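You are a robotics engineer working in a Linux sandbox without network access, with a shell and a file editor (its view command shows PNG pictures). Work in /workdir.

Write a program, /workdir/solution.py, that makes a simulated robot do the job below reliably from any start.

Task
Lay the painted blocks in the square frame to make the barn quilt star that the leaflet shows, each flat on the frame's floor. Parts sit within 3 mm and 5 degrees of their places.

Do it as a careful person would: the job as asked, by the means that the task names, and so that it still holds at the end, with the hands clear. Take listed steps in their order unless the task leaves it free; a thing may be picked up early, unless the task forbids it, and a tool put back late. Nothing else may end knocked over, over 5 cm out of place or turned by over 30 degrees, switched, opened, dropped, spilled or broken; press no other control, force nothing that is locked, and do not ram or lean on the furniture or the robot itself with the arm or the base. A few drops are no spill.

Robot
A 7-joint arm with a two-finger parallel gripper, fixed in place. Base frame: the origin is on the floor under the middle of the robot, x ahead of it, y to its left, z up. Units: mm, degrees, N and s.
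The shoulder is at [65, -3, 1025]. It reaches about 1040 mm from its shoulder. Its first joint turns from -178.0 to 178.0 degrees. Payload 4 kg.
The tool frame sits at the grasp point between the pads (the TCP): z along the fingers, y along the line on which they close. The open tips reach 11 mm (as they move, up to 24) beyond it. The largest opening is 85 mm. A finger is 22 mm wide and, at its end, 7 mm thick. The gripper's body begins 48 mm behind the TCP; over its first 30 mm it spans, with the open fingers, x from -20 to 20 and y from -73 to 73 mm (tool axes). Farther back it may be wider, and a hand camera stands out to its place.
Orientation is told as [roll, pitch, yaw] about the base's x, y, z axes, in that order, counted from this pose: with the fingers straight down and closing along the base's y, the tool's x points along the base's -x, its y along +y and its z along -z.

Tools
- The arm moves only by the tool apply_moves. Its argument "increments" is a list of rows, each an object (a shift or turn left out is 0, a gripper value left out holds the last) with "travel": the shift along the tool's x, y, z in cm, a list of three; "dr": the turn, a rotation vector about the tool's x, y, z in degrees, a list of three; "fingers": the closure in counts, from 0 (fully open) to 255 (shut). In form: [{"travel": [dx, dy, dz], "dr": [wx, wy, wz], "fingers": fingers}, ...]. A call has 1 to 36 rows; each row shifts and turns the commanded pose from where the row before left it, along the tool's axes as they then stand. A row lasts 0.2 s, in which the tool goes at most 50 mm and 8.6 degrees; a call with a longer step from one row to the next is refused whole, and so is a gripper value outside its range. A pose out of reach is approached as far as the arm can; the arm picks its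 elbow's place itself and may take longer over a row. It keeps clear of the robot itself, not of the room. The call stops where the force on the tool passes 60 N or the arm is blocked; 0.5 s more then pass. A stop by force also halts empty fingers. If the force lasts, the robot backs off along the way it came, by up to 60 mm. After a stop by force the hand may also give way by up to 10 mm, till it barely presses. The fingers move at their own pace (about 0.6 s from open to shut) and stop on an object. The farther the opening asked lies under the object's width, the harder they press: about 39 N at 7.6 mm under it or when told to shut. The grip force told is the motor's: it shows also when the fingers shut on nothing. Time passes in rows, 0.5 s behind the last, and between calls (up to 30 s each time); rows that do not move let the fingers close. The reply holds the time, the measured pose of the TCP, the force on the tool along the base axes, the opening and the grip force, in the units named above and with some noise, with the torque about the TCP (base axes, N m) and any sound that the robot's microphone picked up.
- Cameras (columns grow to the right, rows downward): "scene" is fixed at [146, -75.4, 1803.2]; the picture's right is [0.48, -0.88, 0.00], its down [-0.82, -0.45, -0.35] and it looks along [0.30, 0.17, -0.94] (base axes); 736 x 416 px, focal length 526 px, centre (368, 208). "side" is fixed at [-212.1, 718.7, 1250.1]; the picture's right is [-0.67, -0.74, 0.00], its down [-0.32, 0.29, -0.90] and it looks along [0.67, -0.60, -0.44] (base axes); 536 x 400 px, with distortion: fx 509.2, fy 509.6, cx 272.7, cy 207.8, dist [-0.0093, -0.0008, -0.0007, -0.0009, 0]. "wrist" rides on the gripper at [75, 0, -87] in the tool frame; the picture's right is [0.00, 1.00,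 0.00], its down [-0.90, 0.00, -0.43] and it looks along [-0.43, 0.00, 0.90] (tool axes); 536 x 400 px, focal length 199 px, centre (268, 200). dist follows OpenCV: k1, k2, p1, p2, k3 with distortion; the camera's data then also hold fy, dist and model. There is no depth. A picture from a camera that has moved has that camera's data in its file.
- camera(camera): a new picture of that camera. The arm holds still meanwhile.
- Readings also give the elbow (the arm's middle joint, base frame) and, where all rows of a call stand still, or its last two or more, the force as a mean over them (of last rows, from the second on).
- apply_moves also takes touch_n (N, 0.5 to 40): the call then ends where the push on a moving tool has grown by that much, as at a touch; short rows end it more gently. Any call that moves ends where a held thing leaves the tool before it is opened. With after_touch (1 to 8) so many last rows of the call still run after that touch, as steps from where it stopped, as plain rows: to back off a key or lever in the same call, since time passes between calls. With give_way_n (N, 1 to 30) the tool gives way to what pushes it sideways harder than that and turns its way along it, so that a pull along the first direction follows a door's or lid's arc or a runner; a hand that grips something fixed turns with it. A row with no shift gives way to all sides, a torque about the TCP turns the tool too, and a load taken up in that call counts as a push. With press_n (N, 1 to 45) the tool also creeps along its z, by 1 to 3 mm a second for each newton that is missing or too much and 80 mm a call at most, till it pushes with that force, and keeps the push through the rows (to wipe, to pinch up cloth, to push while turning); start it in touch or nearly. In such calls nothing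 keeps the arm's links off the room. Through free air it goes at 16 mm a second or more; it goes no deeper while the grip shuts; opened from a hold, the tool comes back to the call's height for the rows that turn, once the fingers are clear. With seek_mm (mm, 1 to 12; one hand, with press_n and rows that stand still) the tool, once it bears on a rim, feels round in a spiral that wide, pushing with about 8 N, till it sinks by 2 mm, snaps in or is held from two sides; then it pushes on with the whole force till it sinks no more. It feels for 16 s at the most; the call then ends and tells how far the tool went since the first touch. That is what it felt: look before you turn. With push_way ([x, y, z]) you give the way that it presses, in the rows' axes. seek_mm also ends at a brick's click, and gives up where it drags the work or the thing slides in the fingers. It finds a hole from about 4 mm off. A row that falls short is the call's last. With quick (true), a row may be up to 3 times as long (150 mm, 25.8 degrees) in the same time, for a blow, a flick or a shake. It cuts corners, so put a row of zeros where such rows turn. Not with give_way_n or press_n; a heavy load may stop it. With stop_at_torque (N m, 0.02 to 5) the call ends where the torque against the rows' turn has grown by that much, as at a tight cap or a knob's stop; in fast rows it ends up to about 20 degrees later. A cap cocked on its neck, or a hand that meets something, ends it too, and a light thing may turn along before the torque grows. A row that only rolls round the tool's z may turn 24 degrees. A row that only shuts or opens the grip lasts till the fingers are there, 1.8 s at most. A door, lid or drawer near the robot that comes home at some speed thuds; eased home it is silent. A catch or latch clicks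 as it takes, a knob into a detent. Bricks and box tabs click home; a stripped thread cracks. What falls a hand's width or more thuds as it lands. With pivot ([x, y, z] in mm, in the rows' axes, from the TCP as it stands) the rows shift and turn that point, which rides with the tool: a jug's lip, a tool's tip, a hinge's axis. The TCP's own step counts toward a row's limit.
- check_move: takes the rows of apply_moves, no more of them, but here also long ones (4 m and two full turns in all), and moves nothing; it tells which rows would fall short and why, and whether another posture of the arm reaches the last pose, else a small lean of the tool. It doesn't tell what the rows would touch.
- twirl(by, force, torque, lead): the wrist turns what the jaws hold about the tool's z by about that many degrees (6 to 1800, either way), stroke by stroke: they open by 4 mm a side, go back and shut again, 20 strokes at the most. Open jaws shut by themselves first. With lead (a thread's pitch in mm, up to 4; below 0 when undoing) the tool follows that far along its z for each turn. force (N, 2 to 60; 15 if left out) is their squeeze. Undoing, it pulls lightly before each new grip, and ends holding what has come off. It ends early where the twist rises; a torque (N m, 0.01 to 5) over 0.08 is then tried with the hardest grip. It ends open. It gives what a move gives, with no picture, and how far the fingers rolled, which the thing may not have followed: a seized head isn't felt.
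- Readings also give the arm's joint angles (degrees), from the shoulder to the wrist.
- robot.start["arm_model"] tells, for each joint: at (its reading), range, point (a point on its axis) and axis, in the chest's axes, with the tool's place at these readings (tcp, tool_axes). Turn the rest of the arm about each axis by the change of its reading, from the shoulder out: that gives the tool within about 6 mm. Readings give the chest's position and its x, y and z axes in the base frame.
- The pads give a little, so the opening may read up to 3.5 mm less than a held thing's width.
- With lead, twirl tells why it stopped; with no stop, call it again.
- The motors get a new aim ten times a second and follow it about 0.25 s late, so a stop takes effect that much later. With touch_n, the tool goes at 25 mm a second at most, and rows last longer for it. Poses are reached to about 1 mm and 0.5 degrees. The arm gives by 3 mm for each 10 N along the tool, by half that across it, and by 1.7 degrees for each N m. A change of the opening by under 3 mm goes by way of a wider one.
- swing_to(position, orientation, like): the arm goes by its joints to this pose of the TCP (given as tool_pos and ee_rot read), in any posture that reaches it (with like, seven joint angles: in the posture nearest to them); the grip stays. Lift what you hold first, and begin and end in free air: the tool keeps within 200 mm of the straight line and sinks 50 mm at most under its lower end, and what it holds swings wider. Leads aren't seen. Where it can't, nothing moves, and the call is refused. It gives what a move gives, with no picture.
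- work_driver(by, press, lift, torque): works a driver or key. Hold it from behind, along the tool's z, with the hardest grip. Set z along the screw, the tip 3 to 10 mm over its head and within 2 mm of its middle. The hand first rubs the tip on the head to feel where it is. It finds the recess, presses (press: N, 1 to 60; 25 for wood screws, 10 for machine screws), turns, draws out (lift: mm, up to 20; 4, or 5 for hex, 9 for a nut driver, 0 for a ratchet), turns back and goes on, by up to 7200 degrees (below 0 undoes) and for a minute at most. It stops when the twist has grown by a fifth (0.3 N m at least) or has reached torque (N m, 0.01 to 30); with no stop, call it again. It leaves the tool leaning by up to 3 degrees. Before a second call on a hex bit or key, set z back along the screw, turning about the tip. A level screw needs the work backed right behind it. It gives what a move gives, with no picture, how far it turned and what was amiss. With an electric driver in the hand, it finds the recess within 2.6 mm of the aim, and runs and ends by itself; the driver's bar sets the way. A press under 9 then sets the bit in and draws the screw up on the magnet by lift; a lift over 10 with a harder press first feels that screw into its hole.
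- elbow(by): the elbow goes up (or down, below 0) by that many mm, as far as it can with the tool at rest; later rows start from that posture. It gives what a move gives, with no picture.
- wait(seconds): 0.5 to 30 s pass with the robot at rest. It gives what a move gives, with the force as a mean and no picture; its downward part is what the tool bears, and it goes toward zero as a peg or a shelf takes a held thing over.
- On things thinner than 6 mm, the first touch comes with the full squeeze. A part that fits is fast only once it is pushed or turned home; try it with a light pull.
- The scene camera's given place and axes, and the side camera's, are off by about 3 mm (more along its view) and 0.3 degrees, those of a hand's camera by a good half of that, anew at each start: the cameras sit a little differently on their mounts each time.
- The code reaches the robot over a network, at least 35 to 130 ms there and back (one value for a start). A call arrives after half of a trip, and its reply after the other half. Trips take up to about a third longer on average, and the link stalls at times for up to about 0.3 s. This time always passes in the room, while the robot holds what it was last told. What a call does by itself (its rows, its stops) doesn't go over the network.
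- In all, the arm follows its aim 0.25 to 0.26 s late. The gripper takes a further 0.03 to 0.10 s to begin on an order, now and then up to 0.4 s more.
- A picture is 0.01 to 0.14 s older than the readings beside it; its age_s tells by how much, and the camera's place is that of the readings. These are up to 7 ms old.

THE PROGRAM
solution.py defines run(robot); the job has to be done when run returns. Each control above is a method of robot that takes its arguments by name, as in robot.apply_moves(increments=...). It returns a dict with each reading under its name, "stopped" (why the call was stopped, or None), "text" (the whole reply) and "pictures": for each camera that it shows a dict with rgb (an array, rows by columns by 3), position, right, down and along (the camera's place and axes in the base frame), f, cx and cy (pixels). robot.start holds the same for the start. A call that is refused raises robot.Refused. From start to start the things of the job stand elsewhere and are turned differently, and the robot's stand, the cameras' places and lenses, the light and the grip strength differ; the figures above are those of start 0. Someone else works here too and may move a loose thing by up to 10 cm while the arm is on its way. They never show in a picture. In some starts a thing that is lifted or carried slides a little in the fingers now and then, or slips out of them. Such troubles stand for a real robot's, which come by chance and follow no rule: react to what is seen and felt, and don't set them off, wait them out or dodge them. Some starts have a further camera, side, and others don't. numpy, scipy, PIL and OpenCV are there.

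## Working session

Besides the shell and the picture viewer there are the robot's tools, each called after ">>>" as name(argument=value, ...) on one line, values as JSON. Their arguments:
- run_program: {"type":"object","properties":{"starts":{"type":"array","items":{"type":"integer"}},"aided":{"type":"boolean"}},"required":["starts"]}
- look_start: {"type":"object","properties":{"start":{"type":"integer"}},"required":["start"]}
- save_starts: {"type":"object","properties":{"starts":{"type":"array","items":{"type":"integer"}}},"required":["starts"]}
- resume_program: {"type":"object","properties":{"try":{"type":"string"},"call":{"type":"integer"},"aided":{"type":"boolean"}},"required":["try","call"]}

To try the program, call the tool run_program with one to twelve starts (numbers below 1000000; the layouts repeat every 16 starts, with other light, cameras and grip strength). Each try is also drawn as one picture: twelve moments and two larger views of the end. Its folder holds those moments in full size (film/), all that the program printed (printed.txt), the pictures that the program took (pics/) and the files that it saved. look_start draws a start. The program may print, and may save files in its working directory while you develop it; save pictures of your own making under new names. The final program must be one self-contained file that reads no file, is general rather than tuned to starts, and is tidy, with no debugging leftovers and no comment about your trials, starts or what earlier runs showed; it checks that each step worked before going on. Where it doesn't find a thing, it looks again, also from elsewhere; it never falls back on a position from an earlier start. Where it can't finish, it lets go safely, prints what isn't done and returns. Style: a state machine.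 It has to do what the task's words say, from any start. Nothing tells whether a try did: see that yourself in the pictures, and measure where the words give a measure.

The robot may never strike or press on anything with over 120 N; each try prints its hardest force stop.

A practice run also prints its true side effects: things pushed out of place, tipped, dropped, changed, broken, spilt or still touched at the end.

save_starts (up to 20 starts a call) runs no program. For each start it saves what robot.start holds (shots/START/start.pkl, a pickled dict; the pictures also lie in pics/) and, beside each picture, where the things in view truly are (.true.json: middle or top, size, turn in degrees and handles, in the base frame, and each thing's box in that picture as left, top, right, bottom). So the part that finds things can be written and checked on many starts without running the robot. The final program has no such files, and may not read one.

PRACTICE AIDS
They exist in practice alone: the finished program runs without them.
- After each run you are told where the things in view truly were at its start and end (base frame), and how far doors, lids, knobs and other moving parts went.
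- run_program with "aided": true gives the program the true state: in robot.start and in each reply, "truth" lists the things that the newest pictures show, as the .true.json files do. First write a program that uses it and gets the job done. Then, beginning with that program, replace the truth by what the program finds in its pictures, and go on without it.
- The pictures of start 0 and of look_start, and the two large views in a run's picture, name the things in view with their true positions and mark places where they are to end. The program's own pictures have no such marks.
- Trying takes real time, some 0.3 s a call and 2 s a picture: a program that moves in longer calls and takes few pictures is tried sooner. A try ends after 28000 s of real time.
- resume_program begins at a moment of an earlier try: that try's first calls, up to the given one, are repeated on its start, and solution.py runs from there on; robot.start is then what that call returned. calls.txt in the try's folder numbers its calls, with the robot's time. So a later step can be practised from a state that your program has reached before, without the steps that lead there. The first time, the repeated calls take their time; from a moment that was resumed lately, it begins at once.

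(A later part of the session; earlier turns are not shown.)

```bash
cd /workdir; cat src/3_arm.py src/4_scene.py
```

```text
# ---------------------------------------------------------------- the arm

class Slipped(Exception):
    """The held block has left the fingers."""


class Blocked(Exception):
    """The arm could not go where it was sent."""


def hand_pose(place, yaw, tilt=(0, 0, 0)):
    return pose_of(place, yaw, tilt) @ FINGERS_DOWN


class Arm:
    """Moves the hand through poses and keeps the newest readings."""

    def __init__(self, robot):
        self.robot = robot
        start = robot.start
        joints = start["arm_model"]
        points = np.array(joints["point"]) @ np.array(start["chest axes"]) + start["chest position"]
        self.shoulder = np.append(points[0, :2], points[1, 2])
        self.held_width = 0.0
        self.take(start)
        self.aim = self.pose.copy()

    def take(self, reply):
        self.reply = reply
        self.pose = np.eye(4)
        self.pose[:3, :3] = Rotation.from_euler("xyz", reply["ee_rot"], degrees=True).as_matrix()
        self.pose[:3, 3] = reply["tool_pos"]
        self.pose = self.pose @ FINGERS_DOWN
        self.opening = reply["opening"]
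        self.joints = np.array(reply["joint angles"])

    def bearing(self, place):
        """The direction and the distance of a place from the first joint's axis."""
        offset = np.asarray(place)[..., :2] - self.shoulder[:2]
        return np.degrees(np.arctan2(offset[..., 1], offset[..., 0])), norm(offset)

    def twist(self, pose):
        """The last joint's angle at a pose, with the elbow up: 0 has the camera on the far side."""
        return wrap(180 + yaw_of(pose @ FINGERS_DOWN) - self.bearing(pose[:3, 3])[0])

    def facing(self, place, twist, lean=0.0):
        """The hand at a place with this twist, its fingers leaning outward by lean."""
        bearing = self.bearing(place)[0]
        return hand_pose(place, bearing + twist - 180, lean * heading(bearing - 90))

    def stretch(self, pose):
        """The distance from the shoulder to the wrist."""
        return norm(pose[:3, 3] - 309.5 * pose[:3, 2] - self.shoulder)

    def reaches(self, pose):
        return 272 < self.stretch(pose) < 715

    def between(self, start, end, step, turn=8.0):
        """Poses from start to end, the last joint turning the way that stays within its range."""
        (yaw, tilt), (end_yaw, end_tilt) = (yaw_and_tilt(pose @ FINGERS_DOWN) for pose in (start, end))
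        swing = wrap(end_yaw - yaw)
        if abs(swing) > 5:
            swing = self.twist(end) - self.twist(start) + self.bearing(end[:3, 3])[0] - self.bearing(start[:3, 3])[0]
        shift = end[:3, 3] - start[:3, 3]
        count = int(np.ceil(max(norm(shift) / step, np.hypot(swing, norm(end_tilt - tilt)) / turn, 1e-6)))
        return [hand_pose(start[:3, 3] + t * shift, yaw + t * swing, tilt + t * (end_tilt - tilt))
                for t in np.arange(1, count + 1) / count]

    def move(self, *targets, step=40.0, opening=None, touch=None):
        """Goes through the targets. With touch (N) it stops at a contact, and returns whether there was one."""
        path = [self.aim]
        for target in targets:
            path += self.between(path[-1], target, step)
        path += [path[-1]] * (0 if touch else 1)
        options = {"touch_n": touch} if touch else {}
        while len(path) > 1:
            leg, path = path[:37], path[36:]
            rows = [self.row(before, after, opening) for before, after in zip(leg, leg[1:])]
            self.take(self.robot.apply_moves(increments=rows, **options))
            why = self.reply["stopped"] or ("out of reach" if "out of reach" in self.reply["text"] else "")
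            self.aim = self.pose.copy() if why else leg[-1]
            if "left the tool" in why or self.opening < self.held_width - 8:
                raise Slipped
            if "as much as was asked" in why:
                return True
            if why:
                raise Blocked(why)
        return False

    def row(self, before, after, opening):
        relative = inverse(before) @ after
        row = {"travel": (relative[:3, 3] / 10).tolist(),
               "dr": Rotation.from_matrix(relative[:3, :3]).as_rotvec(degrees=True).tolist()}
        if opening is not None:
            row["fingers"] = int(round(np.interp(opening, OPENINGS, COUNTS)))
        return row

    def settle(self, target, within=0.4, tries=6):
        """Corrects the aim in free air until the readings agree with the target."""
        for _ in range(tries):
            error = difference(target, self.pose)
            if norm(error[:2]) < within and abs(error[2]) < 2 * within and norm(error[3:]) < 1.2 * within:
                break
            self.aim = nudged(self.aim, 0.7 * difference(self.pose, self.aim))
            self.move(target, step=10)

    def fingers(self, opening):
        self.take(self.robot.apply_moves(increments=[{"fingers": int(round(np.interp(opening, OPENINGS, COUNTS)))}]))

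    def unwind(self, pose):
        """Goes to a pose in free air by the joints, into the elbow-up posture."""
        yaw_pitch = Rotation.from_matrix((pose @ FINGERS_DOWN)[:3, :3]).as_euler("xyz", degrees=True)
        like = [self.bearing(pose[:3, 3])[0], 20, 0, 80, 0, 80, self.twist(pose)]
        try:
            self.take(self.robot.swing_to(position=pose[:3, 3].tolist(), orientation=yaw_pitch.tolist(),
                                          like=[float(angle) for angle in like]))
            self.aim = self.pose.copy()
        except self.robot.Refused:
            self.move(pose)


# ---------------------------------------------------------------- what is on the table

def pattern(*parts):
    """Points, each with a score for every colour that a picture may show there."""
    scores = [[values.get(colour, 0.0) for colour in range(8)] for points, values in parts for _ in points]
    return np.vstack([points for points, _ in parts]), np.array(scores)


FRAME_PATTERN = pattern(
    (at_height(np.vstack([along_outline(square(FRAME_SIDE - inset), 14) for inset in (10, 28)]), RIM_HEIGHT),
     {DARK: 1, PALE: 0.3, TABLE: -2, WOOD: -0.5}),
    (at_height(np.vstack([along_outline(square(side), 20) for side in (90, 160)]), RIM_HEIGHT),
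     {WOOD: 1, RED: 1, BLUE: 1, YELLOW: 1, PALE: 0.3, TABLE: -2, DARK: -0.5}),
    (at_height(along_outline(square(FRAME_SIDE + 14), 14), RIM_HEIGHT), {TABLE: 1, WOOD: 0.3, DARK: -0.5}))
BORDER = along_outline(SHEET * [0.975, 0.965] + [0, 5], 10)
AROUND = along_outline(SHEET * [1.03, 1.04] - [0, 6], 10)
LEAFLET_PATTERN = pattern(
    (on_sheet(BORDER[BORDER[:, 1] < 200]), {PALE: 1, DARK: 0.5, TABLE: -2}),
    (on_sheet(over_outline(SHEET, 45, 20)), {PALE: 0.5, DARK: 0.5, RED: 1, BLUE: 1, WOOD: 0.5, TABLE: -2}),
    (on_sheet(AROUND[AROUND[:, 1] < 200]), {TABLE: 1, PALE: -0.5}))


def pattern_score(views, marks):
    points, scores = marks
    return lambda poses: sum(scores[np.arange(len(points)), view.label_at(view.project(apply(poses, points)))].sum(axis=1)
                             for view in views)


def agreement(view, marks, pose, others):
    """The share of a pattern that is in sight, and its mean score there."""
    points, scores = apply(pose, marks[0]), marks[1]
    seen = view.sees(points, others)
    return seen.mean(), scores[seen, view.label_at(view.project(points[seen]))].sum() / max(seen.sum(), 1)


def blobs(mask, least):
    """The pixels (column, row) of each patch of a mask, the largest first."""
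    mask = cv2.morphologyEx(mask.astype(np.uint8), cv2.MORPH_OPEN, np.ones((3, 3), np.uint8))
    _, numbers, stats, _ = cv2.connectedComponentsWithStats(mask, connectivity=4)
    order = [k for k in np.argsort(-stats[:, 4]) if k and stats[k, 4] >= least]
    return [np.argwhere(numbers == k)[:, ::-1] for k in order]


class Scene:
    """The frame, the leaflet and the blocks, kept up to date from each picture."""

    def __init__(self):
        self.frame = self.leaflet = None
        self.blocks = []
        self.spots = np.stack(np.meshgrid(*[np.arange(-1100.0, 1101, 10)] * 2), axis=-1)
        self.tabletop = np.zeros(self.spots.shape[:2], bool)

    @property
    def table(self):
        return self.frame.place[2]

    def things(self, *but):
        return [thing for thing in [self.frame, self.leaflet, *self.blocks] if thing and thing not in but]

    def in_frame(self, point, margin=0.0):
        return abs(apply(inverse(self.frame.pose), point)[:2]).max() < FRAME_OPENING / 2 + margin

    def in_front_of(self, block):
        """The things that may hide a block's top."""
        return self.things(block, self.frame if self.in_frame(block.place, 20) else None)

    def find_frame(self, view):
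        """Finds the empty frame, and from its size the table's height."""
        for pixels in blobs(view.labels == WOOD, 800):
            corners = view.on_level(pixels, view.eye[2] - 100)
            middle, sides, yaw = cv2.minAreaRect(corners[:, :2].astype(np.float32))
            depth = 100 * FRAME_OPENING / max(sides)
            if min(sides) < 0.75 * max(sides) or not 200 < depth < 800:
                continue
            place = view.eye + (np.append(middle, corners[0, 2]) - view.eye) * depth / 100 - FLOOR_HEIGHT * UP
            pose, _ = search(pattern_score([view], FRAME_PATTERN), pose_of(place, yaw), [25, 25, 30, 0, 0, 10])
            fit = Fit(Thing(FRAME, pose), [view], [], [10, 10, 20, 0, 0, 5])
            share, score = agreement(view, FRAME_PATTERN, fit.pose, [])
            if share > 0.85 and score > 0.7 and fit.support > 0.6:
                self.frame = Thing(FRAME, fit.pose)
                return

    def find_leaflet(self, view):
        """Finds the leaflet, which stands behind the frame and faces the robot."""
        score = pattern_score([view], LEAFLET_PATTERN)
        bearing = np.degrees(np.arctan2(self.frame.place[1], self.frame.place[0]))
        pose, _ = search(score, pose_of(self.frame.place + 230 * heading(bearing), bearing), [280, 280, 0, 0, 0, 60], 6000)
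        pose, _ = search(score, pose, [30, 30, 0, 0, 0, 8])
        share, score = agreement(view, LEAFLET_PATTERN, pose, [])
        if share > 0.7 and score > 0.7:
            self.leaflet = Thing(LEAFLET, pose)

    def update(self, view, held=None):
        self.tabletop |= view.label_at(view.project(np.dstack([self.spots, np.full(self.tabletop.shape, self.table)]))) == TABLE
        self.follow_leaflet(view)
        self.follow_frame(view, held)
        for block in self.blocks[:]:
            if block is not held:
                self.follow_block(view, block)
        for kind in (CENTRE, POINT, CORNER, SIDE):
            self.find_blocks(view, kind)

    def follow_leaflet(self, view):
        others = self.things(self.leaflet)
        share, score = agreement(view, LEAFLET_PATTERN, self.leaflet.pose, others)
        if share > 0.3 and score < 0.55:
            pose, _ = search(pattern_score([view], LEAFLET_PATTERN), self.leaflet.pose, [110, 110, 0, 0, 0, 25], 3000)
            share, score = agreement(view, LEAFLET_PATTERN, pose, others)
            if share > 0.3 and score > 0.75:
                self.leaflet.pose = pose

    def follow_frame(self, view, held):
        """Fits the frame anew, and moves the blocks in it along. frame.sure tells whether this view pinned it down."""
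        frame = self.frame
        inside = [block for block in self.blocks if block is not held and self.in_frame(block.place, 20)]
        others = self.things(frame, *inside)
        frame.sure = False
        if agreement(view, FRAME_PATTERN, frame.pose, others)[0] < 0.2:
            return
        for moved in (False, True):
            pose = frame.pose
            if moved:
                pose, _ = search(pattern_score([view], FRAME_PATTERN), pose, [120, 120, 0, 0, 0, 45], 5000, 7)
            shift = pose @ inverse(frame.pose)
            carried = [Thing(block.kind, shift @ block.pose) for block in inside]
            fit = Fit(Thing(FRAME, pose), [view], others + carried, [4, 4, 0, 0, 0, 2], (6, 3, 1.5))
            share, score = agreement(view, FRAME_PATTERN, fit.pose, others)
            pinned = norm(fit.doubt[:2]) < 1.0
            if score > 0.65 and fit.support > 0.4 and (not moved or pinned and share > 0.25):
                if pinned:
                    self.move_frame(fit.pose, inside)
                    frame.sure = norm(fit.doubt[:2]) < 0.5
                return

    def move_frame(self, pose, inside):
        shift = pose @ inverse(self.frame.pose)
        for thing in [self.frame, *inside]:
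            thing.pose = shift @ thing.pose

    def showing(self, view, block):
        """The share of a block's top that is in sight, and the share of that which has its colour."""
        probes = apply(block.pose, block.kind.probes)
        seen = view.sees(probes, self.in_front_of(block))
        right = view.label_at(view.project(probes[seen])) == block.kind.probe_colours[seen]
        if block.kind is CENTRE:
            right |= view.label_at(view.project(probes[seen])) == YELLOW
        return seen.mean(), right.sum() / max(seen.sum(), 1)

    def follow_block(self, view, block):
        """Refines a block's pose, or forgets it if it is no longer there."""
        share, right = self.showing(view, block)
        distance = norm(block.place - view.eye)
        if share < 0.6 or right > 0.9 and distance > max(1.1 * block.seen_from, 220):
            return
        if right < 0.6 and (distance < 1.5 * block.seen_from or right < 0.3):
            self.blocks.remove(block)
        elif tilt_of(block.pose) < 2 and (self.frame.sure or not self.in_frame(block.place)):
            fit = Fit(block, [view], self.things(block), (0.5 if self.in_frame(block.place) else 3) * ON_A_LEVEL)
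            if fit.support < 0.6 and not self.in_frame(block.place):
                fit = self.fit_flat(view, block, 12, 25)
            if fit.support > 0.6:
                block.pose, block.sure, block.seen_from = fit.pose, True, distance
            elif share > 0.9 and distance < 220 and not self.in_frame(block.place):
                block.sure = False

    def follow_held(self, view, block):
        """Refines the pose of the block in the fingers, where it may have slid or turned."""
        others = self.things(block)
        fit = Fit(block, [view], others, [1.5, 1.5, 0.3, 0.3, 0.3, 2])
        free = Fit(block, [view], others, [3, 3, 3, 5, 5, 5], (5, 3, 2, 1.5))
        if max(fit.support, free.support) < 0.6:
            pose, _ = search(self.outline_score([view], block), block.pose, [10, 10, 8, 15, 15, 10], 1500, 8)
            free = max(free, Fit(Thing(block.kind, pose), [view], others, [2, 2, 2, 4, 4, 4]), key=lambda fit: fit.support)
        fit = free if free.support > fit.support + 0.12 else fit
        if fit.support > 0.45:
            block.pose = fit.pose

    def free_spots(self, block, arm):
        """Places on the table with room for a block and the open fingers, the best first."""
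        inland = cv2.distanceTransform(self.tabletop.astype(np.uint8), cv2.DIST_L2, 3) * 10
        spots = at_height(self.spots[inland > 25], self.table + 5)
        room = np.min([thing.distance(spots) for thing in self.things(block)] + [inland[inland > 25] + 10], axis=0)
        reach = arm.bearing(spots)[1]
        value = 6 * np.minimum(room, block.kind.radius + 35) - 0.2 * norm(spots - block.place) - 3 * np.maximum(abs(reach - 480) - 140, 0)
        return spots[np.argsort(-value)[:40], :2]

    def outline_score(self, views, block):
        """Scores poses of a block by how well its outline takes in the unexplained pixels of its colour."""
        others = self.in_front_of(block)
        sums = []
        for view in views:
            covered = view.covered_by(others)
            for solid in block.kind.solids:
                own = view.labels == solid.colour
                weights = np.where(own, 1.0, np.where(covered, -0.2, -1.0))
                weights[own & self.explained(view, solid.colour, block, 0) | (view.labels == HIDDEN)] = 0
                if block.kind is CENTRE and solid.colour == RED:
                    weights[view.labels == YELLOW] = 1
                sums.append((view, solid, np.pad(weights.cumsum(axis=1), ((0, 0), (1, 0)))))
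        return lambda poses: sum(view.enclosed(rows, solid, poses) for view, solid, rows in sums)

    def explained(self, view, colour, but=None, margin=2.0):
        """The pixels where a colour is no sign of a further block."""
        alike = [block for block in self.blocks if block is not but and colour in block.kind.probe_colours]
        mask = view.covered_by(alike, margin) | view.covered_by([self.leaflet], margin + 1)
        if colour == PALE:
            mask |= ~view.outline(at_height(self.table_outline(), self.table))
        return mask

    def table_outline(self):
        solid = cv2.erode(self.tabletop.astype(np.uint8), np.ones((3, 3), np.uint8)) > 0
        hull = cv2.convexHull(np.vstack([self.spots[solid], self.frame.place[:2]]).astype(np.float32))[:, 0]
        return along_outline(hull.astype(float), 15) if len(hull) > 2 else hull

    def fit_flat(self, view, block, reach, turn):
        pose, _ = search(self.outline_score([view], block), block.pose, [reach, reach, 0, 0, 0, turn], 100 + 3 * turn)
        return Fit(Thing(block.kind, pose), [view], self.things(block), 3 * ON_A_LEVEL)

    def find_blocks(self, view, kind):
        """Adds the blocks of a kind that the view shows and that are not known yet."""
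        solid = kind.solids[-1]
        top = cv2.contourArea(solid.corners[-len(solid.corners) // 2:, :2].astype(np.float32))
        for pixels in blobs((view.labels == solid.colour) & ~self.explained(view, solid.colour), 25):
            middle = view.on_level(pixels.mean(axis=0), self.table + FLOOR_HEIGHT + solid.middle[2])
            level = self.table + FLOOR_HEIGHT * self.in_frame(middle)
            middle = view.on_level(pixels.mean(axis=0), level + solid.middle[2])
            depth = (middle - view.eye) @ view.pose[:3, 2]
            size = len(pixels) * (depth / view.focal) ** 2 / top
            if not 0.3 < size < 7 or norm(middle - view.eye) > 2.3 * (view.eye[2] - level):
                continue
            if kind is not CENTRE and not self.on_table(view, pixels):
                continue
            block = Thing(kind, pose_of([*middle[:2], level]), seen_from=norm(middle - view.eye))
            fit = self.fit_flat(view, block, 25, 180 // len(kind.turns))
            block.pose, block.sure = fit.pose, fit.support > 0.6
            share, right = self.showing(view, block)
            if share > 0.55 and right > (0.7 if block.sure else 0.5) and (kind is not SIDE or fit.support > 0.45):
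                self.add(block)

    def add(self, block):
        """Takes a block in, unless it would share its room with one that is better known."""
        rivals = [other for other in self.blocks
                  if min(other.distance(block.middle), block.distance(other.middle)) < 0]
        if block.kind is CENTRE and block.sure or all(block.sure and not other.sure for other in rivals):
            self.blocks = [other for other in self.blocks if other not in rivals] + [block]

    def on_table(self, view, pixels):
        """Whether a patch is set in the table or the frame, and is neither part of the room nor of the centre block."""
        patch = np.zeros(view.labels.shape, np.uint8)
        patch[pixels[:, 1], pixels[:, 0]] = 1
        ring = (cv2.dilate(patch, np.ones((11, 11), np.uint8)) > cv2.dilate(patch, np.ones((5, 5), np.uint8)))
        ring &= (view.labels != HIDDEN) & ~view.covered_by(self.blocks, 1)
        if (view.labels[ring] == YELLOW).sum() > 5:
            return False
        return ring.sum() < 10 or ((view.labels == TABLE) | view.covered_by([self.frame]))[ring].mean() > 0.4

    def examine(self, block, views):
        """Finds a block's pose, however it lies, from several views. Returns whether its edges bear that pose out."""
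        score = self.outline_score(views, block)
        lower = pose_of((0, 0, -block.kind.height / 2))
        faces = block.kind.solids[0].normals[[0] if block.kind is CENTRE else [0, 2] if block.kind is CORNER else [0, 2, 4]]
        fits = []
        for face in faces:
            for _ in range(3):
                start = pose_of(block.middle)
                start[:3, :3] = Rotation.align_vectors([-UP], [face])[0].as_matrix()
                pose, _ = search(lambda poses: score(poses @ lower), start, [22, 22, 22, 30, 30, 180], 1500)
                pose, value = search(lambda poses: score(poses @ lower), pose, [8, 8, 8, 25, 25, 25], 200, 8)
                fits.append((value, Fit(Thing(block.kind, pose @ lower), views, self.things(block), [3, 3, 3, 6, 6, 6])))
        most = max(value for value, _ in fits)
        _, fit = max(fits, key=lambda item: item[0] / max(most, 1) + item[1].support)
        block.pose = max((fit.pose @ flip for flip in block.kind.flips), key=lambda pose: pose[2, 2])
        block.sure, block.seen_from = fit.support > 0.5, min(norm(view.eye - block.place) for view in views)
        return block.sure
```

```bash
cd /workdir; cat src/5_plan.py
```

```text
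# ---------------------------------------------------------------- grips, places and room for the hand

class Grip:
    """A pose of the hand in a block's frame, with the width between the pads and a cost for choosing it.

    drop is how far above the floor the block has to be let go."""

    def __init__(self, kind, turn, lean, spot, yaw, width, depth, cost, drop=0.0):
        tips = hand_pose([*spot, kind.height - depth + 3 * abs(np.sin(np.radians(lean)))], yaw)
        self.hand = turn @ tips @ pose_of(tilt=(0, lean, 0)) @ pose_of((0, 0, -tip_reach(width)))
        self.width, self.lean, self.drop, self.cost = width, lean, drop, cost + abs(lean) / 2


def grips(kind, holds):
    """Every way to make the holds (spot, yaw, width, depth, cost): from either side, upright or leaning."""
    return sorted((Grip(kind, turn, lean, spot, yaw + side, *rest) for spot, yaw, *rest in holds for turn in kind.turns[:2]
                   for side in (0, 180) for lean in range(-48, 49, 8) if lean == 0 or len(rest) == 3),
                  key=lambda grip: grip.cost)


def leg_holds(height, cost):
    """One pad flat on a triangle's short side, the other on the opposite corner."""
    return [((side * (height / 2 - 3), -3), side * 45, height * np.sqrt(2), 9, cost) for side in (-1, 1)]


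# The red triangles meet apex to apex, so the second of a pair is held by its two sharp corners. The last has
# neighbours at both; it is held by its very top, lowered well into its gap and let go the rest of the way.
GRIPS = {
    CORNER: grips(CORNER, [((shift, 0), 0, 44, 8, abs(shift) / 3) for shift in (0, -10, 10)]),
    SIDE: grips(SIDE, [((0, 0), 0, 43.3, 8, 0)] + leg_holds(43, 12)),
    CENTRE: grips(CENTRE, [((0, 0), 45, 44, 13, 0)]),
    POINT: grips(POINT, [((0, 0), 0, 30.4, 8, 0), ((0, -16.5), 90, 58.5, 9, 3), ((0, -9), 90, 58.5, 9, 5),
                         ((0, 0), 0, 30.4, 5, 40, 6.0)] + leg_holds(30, 12)),
}


class Slot:
    """A block's place in the frame."""

    def __init__(self, kind, spot, yaw, quarter):
        self.kind, self.local = kind, pose_of(yaw=quarter) @ pose_of([*spot, FLOOR_HEIGHT], yaw)
        self.tight = True

    def error(self, frame, block):
        """The step that would take a block from this place to where it is."""
        steps = [difference(block.pose, frame.pose @ self.local @ turn) for turn in self.kind.turns]
        return min(steps, key=lambda step: norm(step[3:]))


def star():
    """The places in the leaflet's order, the red points going once round the star."""
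    side = 2 * UNIT - (GAP + SIDE.corners[:, 0].max()) / 2
    inward = UNIT / 2 - (GAP + POINT.corners[:, 0].max()) / np.sqrt(8)
    return ([Slot(CORNER, (1.5 * UNIT, 1.5 * UNIT), 0, quarter) for quarter in QUARTERS]
            + [Slot(SIDE, (side, 0), 90, quarter) for quarter in QUARTERS] + [Slot(CENTRE, (0, 0), 0, 0)]
            + [Slot(POINT, spot, yaw, quarter) for quarter in QUARTERS
               for spot, yaw in (((UNIT + inward, UNIT - inward), 45), ((UNIT - inward, UNIT + inward), -135))])


@functools.lru_cache(maxsize=None)
def hand_shape(opening):
    """The faces of the hand's convex parts, where each part's faces begin, and the corners."""
    parts = [np.vstack(part) for part in gripper_parts(opening)]
    parts.append(np.vstack([slab(76, -50, 50, z) for z in (-70, -350)]) + [26, 0, 0])
    faces = [np.unique(ConvexHull(part).equations.round(5), axis=0) for part in parts]
    return np.vstack(faces), np.cumsum([0] + [len(part) for part in faces[:-1]]), np.vstack(parts)


class Obstacles:
    """The surfaces that the hand has to keep clear of."""

    PLENTY = 8.0

    def __init__(self, scene, *but):
        self.table = scene.table
        self.leaflet = apply(scene.leaflet.pose, LEAFLET.surface)
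        self.points = np.vstack([apply(thing.pose, thing.kind.surface) for thing in scene.things(scene.leaflet, *but)])

    def gap(self, points, hand, opening):
        faces, starts, _ = hand_shape(round(opening))
        local = apply(inverse(hand), points)
        local = local[(abs(local[:, :2]) < 135).all(axis=1) & (local[:, 2] < 55)]
        return np.maximum.reduceat(local @ faces[:, :3].T + faces[:, 3], starts, axis=1).min() if len(local) else np.inf

    def from_leaflet(self, hand, opening):
        return self.gap(self.leaflet, hand, opening) - 14

    def room(self, hand, opening):
        """The gap between the hand at this pose and the nearest thing, up to PLENTY."""
        lowest = apply(hand, hand_shape(round(opening))[2])[:, 2].min()
        high = self.points[self.points[:, 2] > lowest - self.PLENTY]
        return min(self.PLENTY, 1.5 * (lowest - self.table), self.gap(high, hand, opening), self.from_leaflet(hand, opening))

    def top_near(self, place, radius):
        return self.points[norm(self.points[:, :2] - place[:2]) < radius, 2].max(initial=self.table)


def gaps_around(scene, block, poses):
    """For each pose of a block in the frame, its gaps to the walls and to each neighbour."""
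    solid = block.kind.solids[0]
    corners = apply(poses, solid.corners)
    gaps = list(FRAME_OPENING / 2 - abs(apply(inverse(scene.frame.pose) @ poses, solid.corners)[..., :2]).max(axis=1).T)
    for other in scene.blocks:
        if other is not block and norm(other.place - poses[0, :3, 3]) < other.kind.radius + block.kind.radius:
            body = other.kind.solids[0]
            theirs = apply(inverse(poses), apply(other.pose, body.corners))
            ours = apply(inverse(other.pose), corners.reshape(-1, 3)).reshape(corners.shape)
            gaps.append(np.maximum((ours @ body.normals[2:].T - body.offsets[2:]).min(axis=1).max(axis=1),
                                   (theirs @ solid.normals[2:].T - solid.offsets[2:]).min(axis=1).max(axis=1)))
    return np.array(gaps)


def best_seat(scene, block, nominal):
    """The pose close to the nominal one that keeps the most room to the walls and to the neighbours as they lie."""
    def score(poses):
        tight = np.maximum(GAP - gaps_around(scene, block, poses), 0)
        away = ((apply(poses, block.kind.corners) - apply(nominal, block.kind.corners)) ** 2).sum(axis=-1).mean(axis=-1)
        return -(tight ** 2).sum(axis=0) - 0.3 * away

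    return search(score, nominal, [1.2, 1.2, 0, 0, 0, 1.5], 150, 4)[0]
```

```bash
cd /workdir; cat src/6_job.py; cat dev/debug.py
```

```text
# ---------------------------------------------------------------- the job

class GiveUp(Exception):
    """The job cannot be finished."""


class Job:
    """The state machine: each state is a method that returns the next state."""

    TWIST_LIMIT = 165
    TOUCH = 2.5
    RETRIES = [(0, 0), (0, 0), (0.7, 0), (-0.7, 0), (0, 0.7), (0, -0.7), (0.9, 0.9), (-0.9, -0.9), (0.9, -0.9), (-0.9, 0.9)]

    def __init__(self, robot):
        self.robot, self.arm, self.scene = robot, Arm(robot), Scene()
        picture = robot.start["pictures"]["wrist"]
        camera = pose_of(picture["position"])
        camera[:3, :3] = Rotation.from_matrix(np.transpose([picture[axis] for axis in ("right", "down", "along")])).as_matrix()
        self.mount = inverse(self.arm.pose) @ camera
        self.table_tint = np.array([-0.05, -0.22])
        self.slots = star()
        self.slot = self.block = self.grip = self.in_hand = self.view = None
        self.direct, self.opening = True, 85.0
        self.tries = collections.Counter()

    def run(self):
        state = self.begin
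        while state:
            try:
                try:
                    self.count("step", 900)
                    state = state()
                except Slipped:
                    state = self.recover_from_slip
                except (Blocked, self.robot.Refused):
                    self.count("stop of the arm", 15)
                    state = self.back_off
            except GiveUp as reason:
                state = self.give_up(reason)

    def count(self, what, limit):
        self.tries[what] += 1
        if self.tries[what] > limit:
            raise GiveUp(f"too many tries: {what}")

    # ---- looking and travelling

    def picture(self):
        picture = self.robot.camera(camera="wrist")["pictures"]["wrist"]
        self.view = View(picture, self.arm.pose, self.arm.opening, self.mount, self.table_tint)
        self.table_tint = self.view.table_tint
        return self.view

    def look(self):
        """Takes a picture and brings the scene, and the held block's place in the hand, up to date."""
        view = self.picture()
        held = self.block if self.in_hand is not None else None
        if held:
            held.pose = self.arm.pose @ self.in_hand
            self.scene.follow_held(view, held)
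            self.in_hand = inverse(self.arm.pose) @ held.pose
        self.scene.update(view, held)

    def obstacles(self):
        return Obstacles(self.scene, self.block if self.in_hand is not None else None)

    def lift_needed(self, hand, obstacles, opening):
        """How much higher the hand has to be for it, and what it holds, to pass over everything here."""
        corners = apply(hand, hand_shape(round(opening))[2])
        radius = 65
        if self.in_hand is not None:
            corners = np.vstack([corners, apply(hand @ self.in_hand, self.block.kind.corners)])
            radius = max(radius, self.block.kind.radius + 35)
        top = max(obstacles.top_near(hand[:3, 3], radius), self.scene.table + CENTRE.height)
        return top + 10 - corners[:, 2].min()

    def hover(self, hand):
        return raised(hand, max(0.0, self.lift_needed(hand, self.obstacles(), 40)))

    def travel(self, end, opening=None):
        """Goes to a pose, over the things on the table and round the leaflet and the robot's own stand."""
        arm, obstacles = self.arm, self.obstacles()
        straight = [arm.aim] + arm.between(arm.aim, end, 30)
        aside = np.cross(UP, end[:3, 3] - arm.aim[:3, 3])
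        aside /= max(norm(aside), 1.0)
        routes = []
        for bend in (0, -60, 60, -120, 120, -180, 180, -260, 260):
            bends = bend * np.sin(np.linspace(0, np.pi, len(straight)))
            route = [nudged(pose, [*(aside * size), 0, 0, 0]) for pose, size in zip(straight, bends)]
            margin = min(min(obstacles.from_leaflet(self.hover_over(pose, obstacles), 85) - 10,
                             (arm.stretch(pose) - 265) / 2, (725 - arm.stretch(pose)) / 2,
                             (arm.bearing(pose[:3, 3])[1] - 230) / 2) for pose in route[1:-1] or route)
            routes.append((margin, route))
            if margin > 0:
                break
        route = max(routes, key=lambda item: item[0])[1]
        heights = np.array([pose[2, 3] + max(0.0, self.lift_needed(pose, obstacles, 40)) for pose in route])
        arm.move(*[raised(pose, height - pose[2, 3]) for pose, height in zip(route, heights)], end, opening=opening)

    def hover_over(self, hand, obstacles):
        return raised(hand, max(0.0, self.lift_needed(hand, obstacles, 40)))

    def reach_cost(self, hand):
        """What speaks against working at a pose; infinite where the arm cannot."""
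        arm = self.arm
        twist = abs(arm.twist(hand))
        if not (arm.reaches(hand) and arm.reaches(raised(hand, 45))) or twist > self.TWIST_LIMIT - tilt_of(hand @ FINGERS_DOWN):
            return np.inf
        return twist / 100 + max(0.0, twist - 130) / 8

    def looking_at(self, point, height, twist):
        """A pose within reach from which the camera, at this height over a point, has it in full view."""
        bearing, distance = self.arm.bearing(point)
        obstacles = Obstacles(self.scene)
        for short in range(0, 400, 20):
            lean = np.degrees(np.arctan2(short, height))
            hand = self.arm.facing(self.arm.shoulder * [1, 1, 0] + (max(distance, 330) - short) * heading(bearing)
                                   + (point[2] + height - 88) * UP, twist, min(lean, 35))
            hand = hand @ pose_of((-75 + 0.25 * height, 0, 0))
            if self.arm.reaches(hand) and obstacles.from_leaflet(hand, 85) > 5:
                return hand
        return self.overview(bearing)

    def overview(self, bearing, lean=12.0, distance=450.0):
        """A pose high over the table."""
        return self.arm.facing(self.arm.shoulder + distance * heading(bearing) + 85 * UP, 0, lean)

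    # ---- getting ready

    def begin(self):
        arm = self.arm
        arm.move(raised(arm.aim, max(0.0, arm.shoulder[2] + 105 - arm.aim[2, 3])), opening=85)
        arm.unwind(raised(self.overview(25, 0, 400), 20))
        return self.find_frame

    def find_frame(self):
        scene = self.scene
        for distance, lean in ((450, 12), (380, 0), (500, 22)):
            for bearing in (25, 0, 50, -30, 80, -60, -90, 110):
                self.arm.move(self.overview(bearing, lean, distance))
                scene.find_frame(self.picture())
                if scene.frame:
                    return self.find_leaflet
        raise GiveUp("the frame was not found")

    def find_leaflet(self):
        scene = self.scene
        bearing = self.arm.bearing(scene.frame.place)[0]
        for aside, lean, distance in ((0, 20, 470), (-15, 25, 500), (15, 25, 500), (0, 10, 400), (-35, 25, 450), (35, 25, 450)):
            self.arm.move(self.overview(bearing + aside, lean, distance))
            scene.find_leaflet(self.picture())
            if scene.leaflet:
                scene.update(self.view)
                return self.feel_floor
        raise GiveUp("the leaflet was not found")

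    def feel_floor(self):
        """Touches the frame's floor, so that all heights are known against the fingertips."""
        self.count("feeling for the frame's floor", 6)
        arm, scene = self.arm, self.scene
        self.travel(self.looking_at(scene.frame.place, 260, 0), opening=0)
        self.look()
        floor = arm.facing(scene.frame.place + (FLOOR_HEIGHT + tip_reach(0)) * UP, 0)
        self.travel(raised(floor, 22))
        touched = arm.move(raised(floor, -14), step=1.5, touch=self.TOUCH)
        tips = arm.pose[:3, 3] - tip_reach(0) * UP
        arm.move(raised(floor, 90))
        self.look()
        if not (touched and scene.frame.sure and scene.in_frame(tips, -20)):
            return self.feel_floor
        scene.blocks, rise = [], tips[2] - FLOOR_HEIGHT - scene.table
        for thing in scene.things():
            thing.pose = raised(thing.pose, rise)
        return self.calibrate

    def calibrate(self):
        """Finds how the camera sits on the hand, from views of the frame from all sides."""
        self.count("calibrating the camera", 5)
        views = []
        for twist, height in ((130, 215), (45, 175), (-45, 250), (-130, 175)):
            self.travel(self.looking_at(self.scene.frame.place + RIM_HEIGHT * UP, height, twist), opening=85)
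            views.append(self.picture())
        mount, pose, support = fit_mount(self.scene.frame, views, [self.scene.leaflet], self.mount)
        if support < 0.55:
            self.travel(self.overview(self.arm.bearing(pose[:3, 3])[0]))
            self.look()
            return self.calibrate
        self.mount, self.scene.frame.pose, self.scene.blocks = mount, pose, []
        for view in views:
            self.scene.update(view)
        return self.survey

    def missing(self):
        return [kind for kind in BLOCKS if sum(block.kind is kind for block in self.scene.blocks) < kind.count]

    def survey(self):
        """Looks over the table until every block is known, from other places each time round."""
        self.count("searching the table", 12)
        scene = self.scene
        bearing = self.arm.bearing(scene.frame.place)[0]
        turn = (0, 9, -9)[(self.tries["searching the table"] - 1) % 3]
        for number, (aside, lean, distance) in enumerate(((-28, 18, 470), (0, 5, 420), (28, 18, 470), (24, 30, 600), (50, 0, 430),
                                                          (-24, 30, 600), (-50, 0, 430), (0, 0, 310))):
            self.travel(self.overview(bearing + aside + turn, lean, distance), opening=85)
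            self.look()
            if not self.missing() and (number >= 2 or self.tries["searching the table"] > 1):
                break
        return self.choose

    # ---- choosing what to move

    def occupant(self, slot, shift=2.3, turn=3.8):
        """The block that lies in a slot."""
        for block in self.scene.blocks:
            if block.kind is slot.kind:
                error = slot.error(self.scene.frame, block)
                if norm(error[:2]) < shift and abs(error[2]) < 2 and norm(error[3:]) < turn:
                    return block
        return None

    def choose(self):
        scene = self.scene
        laid = [self.occupant(slot) for slot in self.slots]
        if all(laid):
            return self.inspect
        self.slot = self.slots[laid.index(None)]
        loose = [block for block in scene.blocks if block not in laid]
        strays = [block for block in loose if scene.in_frame(block.middle, 25)]
        wanted = strays or [block for block in loose if block.kind is self.slot.kind]
        if not wanted:
            return self.survey
        wanted.sort(key=lambda block: norm(block.place - scene.frame.place) + 300 * (not block.sure))
        for direct in (True, False):
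            for block in wanted:
                self.block = block
                if not block.sure:
                    return self.examine
                if self.plan(direct):
                    return self.approach
        raise GiveUp(f"no way to take hold of a {wanted[0].kind.name}")

    def seat(self, grip, obstacles):
        """The cheapest way to lay the block in its slot with a grip: its cost and the block's pose."""
        options = [(np.inf, None)]
        for turn in self.slot.kind.turns:
            pose = self.scene.frame.pose @ self.slot.local @ turn
            hand = raised(pose @ grip.hand, grip.drop)
            cost = self.reach_cost(hand)
            if cost < np.inf:
                room = obstacles.room(hand, grip.width + 4)
                options += [(cost + 3 * max(0.0, 2.5 - room), pose)] * int(room > 0.7)
        return min(options, key=lambda option: option[0])

    def plan(self, direct):
        """Chooses a grip on the block: one that also lays it in its slot, or one that only lifts it."""
        block = self.block
        if direct and block.kind is not self.slot.kind:
            return False
        obstacles = Obstacles(self.scene, block)
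        best = (np.inf,)
        for grip in GRIPS[block.kind]:
            hand = block.pose @ grip.hand
            if grip.cost > best[0] or direct and (abs(grip.lean) > 16 or grip.drop and not self.slot.tight) or grip.drop and not direct:
                continue
            cost = grip.cost + self.reach_cost(hand) + min(norm(difference(hand, self.arm.aim)[3:]) / 30, 1)
            if cost > best[0]:
                continue
            room, opening = max((obstacles.room(hand, grip.width + spare) - (12 - spare) / 4, grip.width + spare)
                                for spare in (5, 12))
            cost += 2 * max(0.0, 5 - room) + (0 if room > -0.7 else np.inf)
            if direct and cost < best[0]:
                cost += self.seat(grip, obstacles)[0]
            if cost < best[0]:
                best = (cost, grip, opening)
        if best[0] < np.inf:
            self.direct, self.grip, self.opening = direct, *best[1:]
        return best[0] < np.inf

    def examine(self):
        """Looks at a block from three sides to learn how it lies."""
        self.count("examining a block", 40)
        block, views = self.block, []
        for twist in (-100, 0, 100):
            self.travel(self.looking_at(block.middle, 170, twist), opening=85)
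            views.append(self.picture())
        if not self.scene.examine(block, views):
            self.scene.blocks.remove(block)
        self.scene.update(views[-1])
        return self.choose

    # ---- picking a block up

    def still_there(self):
        return self.block in self.scene.blocks and self.block.sure

    def approach(self):
        """Hovers over the block and makes sure of it and of the grip."""
        self.count("going for a block", 150)
        self.travel(self.hover(self.block.pose @ self.grip.hand), self.opening)
        self.look()
        if not self.still_there():
            return self.look_around
        if not self.plan(self.direct):
            return self.choose
        error = difference(self.block.pose @ self.grip.hand, self.arm.aim)
        return self.grasp if norm(error[:2]) < 15 and norm(error[3:]) < 20 else self.approach

    def look_around(self):
        """Looks from higher up at the place where a block was expected."""
        for twist in (0, 110, -110):
            if self.missing():
                self.travel(self.looking_at(self.block.middle, 290, twist), opening=85)
                self.look()
        return self.choose

    def grasp(self):
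        arm, block, grip = self.arm, self.block, self.grip
        hand = block.pose @ grip.hand
        above = self.hover(hand)
        arm.move(above, raised(hand, min(above[2, 3] - hand[2, 3], 30)), opening=self.opening)
        arm.settle(arm.aim, 1.0, 3)
        touched = arm.move(hand, step=5, touch=4)
        if not touched:
            self.look()
        if touched or not self.still_there() or norm(difference(block.pose @ grip.hand, hand)) > 4:
            arm.move(above, step=10)
            self.look()
            return self.choose if self.still_there() else self.look_around
        arm.settle(block.pose @ grip.hand, 0.5, 4)
        arm.fingers(0)
        if abs(arm.opening - grip.width) > 3:
            arm.fingers(self.opening)
            arm.move(above, step=10)
            block.sure = False
            return self.choose
        self.in_hand, arm.held_width = inverse(arm.pose) @ block.pose, grip.width
        self.look()
        arm.move(raised(arm.aim, 20), step=7)
        return self.carry if self.direct else self.put_aside

    # ---- laying it down

    def holding(self, pose):
        """The pose of the hand that has the held block at this pose."""
        return pose @ inverse(self.in_hand)

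    def carry(self):
        """Brings the block over its slot, wherever the frame now stands."""
        self.count("carrying a block to the frame", 90)
        _, seat = self.seat(self.grip, self.obstacles())
        if seat is None:
            return self.put_aside
        self.travel(self.hover(self.holding(seat)))
        self.look()
        _, seat = self.seat(self.grip, self.obstacles())
        if seat is None or norm(difference(self.hover(self.holding(seat)), self.arm.aim)) > 10:
            return self.carry
        return self.insert

    def insert(self):
        """Lowers the block into its gap, lifting and trying again where it lands on an edge."""
        arm, scene, block = self.arm, self.scene, self.block
        for offset in self.RETRIES:
            nominal = self.seat(self.grip, self.obstacles())[1]
            if nominal is None or norm(nominal[:2, 3] - block.place[:2]) > 12:
                return self.carry
            clear = self.obstacles().top_near(nominal[:3, 3], block.kind.radius + 6) - nominal[2, 3]
            clear = min(clear, block.kind.height)
            seat = nudged(best_seat(scene, block, nominal), [*offset, 0, 0, 0, 0])
            arm.move(self.holding(raised(seat, clear + 3.5)), step=8)
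            self.look()
            nominal = self.seat(self.grip, self.obstacles())[1]
            if nominal is None or norm(difference(nominal, seat)) > 5:
                return self.carry
            seat = nudged(best_seat(scene, block, nominal), [*offset, 0, 0, 0, 0])
            if self.lower(seat, clear):
                return self.release
            arm.move(raised(arm.aim, seat[2, 3] + clear + 4 - (arm.pose @ self.in_hand)[2, 3]), step=4)
            self.look()
        return self.put_aside

    def lower(self, seat, clear):
        """Takes the held block down to its seat, correcting the aim above each edge. Returns whether it got there."""
        arm, drop = self.arm, self.grip.drop
        arm.settle(self.holding(raised(seat, clear + 2.5)), 0.35)
        for height in [edge + 2 for edge in (CORNER.height, RIM_HEIGHT - FLOOR_HEIGHT, drop) if drop <= edge < clear - 1]:
            if arm.move(self.holding(raised(seat, height)), step=2.5, touch=self.TOUCH):
                return (arm.pose @ self.in_hand)[2, 3] - seat[2, 3] < drop + 4
            arm.settle(self.holding(raised(seat, height)), 0.35 if height > 5 else 0.6, 4)
        arm.move(self.holding(raised(seat, drop or -4)), step=1.2, touch=self.TOUCH)
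        return True

    def release(self):
        arm, block = self.arm, self.block
        block.pose = arm.pose @ self.in_hand
        level = self.scene.table + FLOOR_HEIGHT * self.scene.in_frame(block.place)
        block.pose = pose_of([*block.place[:2], level], yaw_of(block.pose))
        self.in_hand, arm.held_width = None, 0.0
        arm.fingers(self.grip.width + 4.5)
        arm.move(raised(arm.aim, 15), step=3)
        arm.move(raised(arm.aim, 35))
        return self.check

    def check(self):
        """Looks at the block that was just put down."""
        self.look()
        scene, block = self.scene, self.block
        if block in scene.blocks:
            fit = Fit(block, [self.view], scene.things(block), [1.5, 1.5, 0, 0, 0, 2])
            block.pose, block.sure = fit.pose, fit.support > 0.55
            if not block.sure:
                return self.examine
        return self.choose

    def put_aside(self):
        """Sets the held block down on a free part of the table, where any grip can be had on it."""
        self.count("setting a block aside", 30)
        arm, scene, block = self.arm, self.scene, self.block
        obstacles = self.obstacles()
        for spot in scene.free_spots(block, arm):
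            start = yaw_of(arm.pose @ self.in_hand)
            poses = [pose_of([*spot, scene.table], start + turn) for turn in range(0, 360, 20)]
            costs = [self.reach_cost(self.holding(pose)) + 3 * (8 - obstacles.room(self.holding(pose), self.grip.width + 6))
                     + abs(wrap(20 * k)) / 90 for k, pose in enumerate(poses)]
            if min(costs) < np.inf:
                break
        else:
            raise GiveUp("no free place on the table")
        pose = poses[int(np.argmin(costs))]
        self.travel(self.hover(self.holding(pose)))
        self.look()
        arm.move(self.holding(raised(pose, 38)))
        arm.move(self.holding(raised(pose, -5)), step=3, touch=self.TOUCH)
        if (arm.pose @ self.in_hand)[2, 3] > scene.table + 8:
            return self.put_aside
        return self.release

    # ---- troubles and the end

    def recover_from_slip(self):
        self.count("block slipped from the fingers", 25)
        arm, scene, block = self.arm, self.scene, self.block
        block.pose = pose_of([*(arm.pose @ self.in_hand)[:2, 3], scene.table])
        self.in_hand, arm.held_width = None, 0.0
        scene.blocks.remove(block)
        arm.move(raised(arm.aim, 50), step=10)
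        arm.fingers(85)
        self.look()
        return self.look_around

    def back_off(self):
        arm = self.arm
        arm.move(raised(arm.aim, 60), step=15)
        if self.in_hand is not None:
            return self.put_aside
        self.travel(self.overview(arm.bearing(arm.pose[:3, 3])[0], 0, 400))
        arm.unwind(arm.aim)
        return self.survey

    def inspect(self):
        """Checks the finished star from three sides."""
        self.count("checking the star", 6)
        for twist in (-100, 0, 100):
            self.travel(self.looking_at(self.scene.frame.place + RIM_HEIGHT * UP, 200, twist), opening=85)
            self.look()
        return self.finish if all(self.occupant(slot) for slot in self.slots) else self.choose

    def finish(self):
        self.travel(self.overview(self.arm.bearing(self.scene.frame.place)[0], 0, 380))
        print("The star is laid.")

    def give_up(self, reason):
        print(f"Not finished ({reason}).")


def run(robot):
    Job(robot).run()


# ======== development trace (not part of the final program)
import pickle, time, traceback
class Tap:
    def __init__(s,robot): s.r=robot; s.start=robot.start; s.Refused=robot.Refused; s.n=0; s.truth=robot.start.get('truth'); s.log=[]; s.job=None; s.out=open('trace.txt','w')
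    def P(s,*x): print(s.n,*x,file=s.out,flush=True)
    def __getattr__(s,name):
        f=getattr(s.r,name)
        def g(**k):
            s.n+=1; o=f(**k)
            if o.get('truth'): s.truth=o['truth']
            if o.get('stopped'): s.P('   stop',o['stopped'][:90],o.get('tool_pos'),o.get('contact_force'))
            if name!='camera':
                if 'out of reach' in o['text']: s.P('   REACH',o['text'][o['text'].index('out of reach'):][:200],o['joint angles'])
                for l in o['text'].split('\n'):
                    if 'sound' in l or 'heard' in l: s.P('   ',l[:100])
            s.log.append(dict(n=s.n,call=name,**{k:o.get(k) for k in('clock','tool_pos','ee_rot','opening','joint angles','stopped','contact_force','truth')}))
            return o
        return g
def fmt(v): return '['+' '.join('%.1f'%x for x in np.ravel(v))+']'
def dump(t): return t and (t.kind.name,t.pose.copy(),t.sure,t.seen_from)
def run(robot):
    tap=Tap(robot); job=Job(tap); looks=[]; t0=time.time()
    def traced(name):
        f=getattr(job,name)
        def g(*a,**k):
            b=job.block; tap.P(name,'t%.0f'%job.arm.reply['clock'],*([b.kind.name[:4],fmt([*b.place,yaw_of(b.pose),tilt_of(b.pose)])] if b and name in('approach','examine','release','look_around','put_aside') else []),
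              *(['slot',job.slots.index(job.slot),'direct' if job.direct else 'ASIDE','w%.0f lean %d cost %.0f open %.0f'%(job.grip.width,job.grip.lean,job.grip.cost,job.opening)] if name=='grasp' else []),
              *([fmt(job.arm.joints)] if name in('grasp','insert') else []))
            r=f(*a,**k)
            if name=='calibrate': tap.P('   mount',fmt(job.mount[:3,3]),'frame',fmt([*job.scene.frame.place,yaw_of(job.scene.frame.pose)]))
            if name=='check' and job.direct: tap.P('   PLACED',job.slots.index(job.slot),fmt(job.slot.error(job.scene.frame,job.block)),job.block.sure,job.scene.frame.sure)
            if name=='inspect':
                for sl in job.slots:
                    o=job.occupant(sl,8,15); tap.P('   final',sl.kind.name[:4],o and fmt(sl.error(job.scene.frame,o)[[0,1,5]]))
            return r
        setattr(job,name,g)
    for name in ('begin find_frame find_leaflet feel_floor calibrate survey examine approach look_around grasp carry insert release check put_aside recover_from_slip back_off inspect finish drag topple press nudge free_block').split():
        if hasattr(job,name): traced(name)
    pic=job.picture
    def picture():
        v=pic(); s=job.scene
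        looks.append(dict(n=tap.n,hand=v.hand,opening=job.arm.opening,mount=job.mount,tint=job.table_tint,things=[dump(t) for t in [s.frame,s.leaflet,*s.blocks]],in_hand=job.in_hand,block=s.blocks.index(job.block) if job.block in s.blocks else None,truth=tap.truth))
        return v
    job.picture=picture
    lk=job.look
    def look():
        s=job.scene; f0=s.frame.pose.copy(); h0=job.in_hand; b0=list(s.blocks); lk()
        d=difference(s.frame.pose,f0)
        if norm(d)>1.5: tap.P('   frame moved',fmt(d[[0,1,5]]))
        if h0 is not None:
            d=difference(job.in_hand,h0)
            if norm(d)>1.2: tap.P('   in hand',fmt(d))
        for b in b0:
            if b not in s.blocks: tap.P('   lost',b.kind.name[:4],fmt(b.place))
        if job.tries['searching the table'] and job.block:
            for b in s.blocks:
                if b not in b0: tap.P('   new',b.kind.name[:4],fmt(b.place),b.sure)
    job.look=look
    try: job.run()
    except Exception: tap.P(traceback.format_exc()); print('CRASH',traceback.format_exc()[-300:])
    tap.P('end',dict(job.tries),'real %.0f'%(time.time()-t0)); pickle.dump(dict(looks=looks,log=tap.log),open('dev.pkl','wb'))
```

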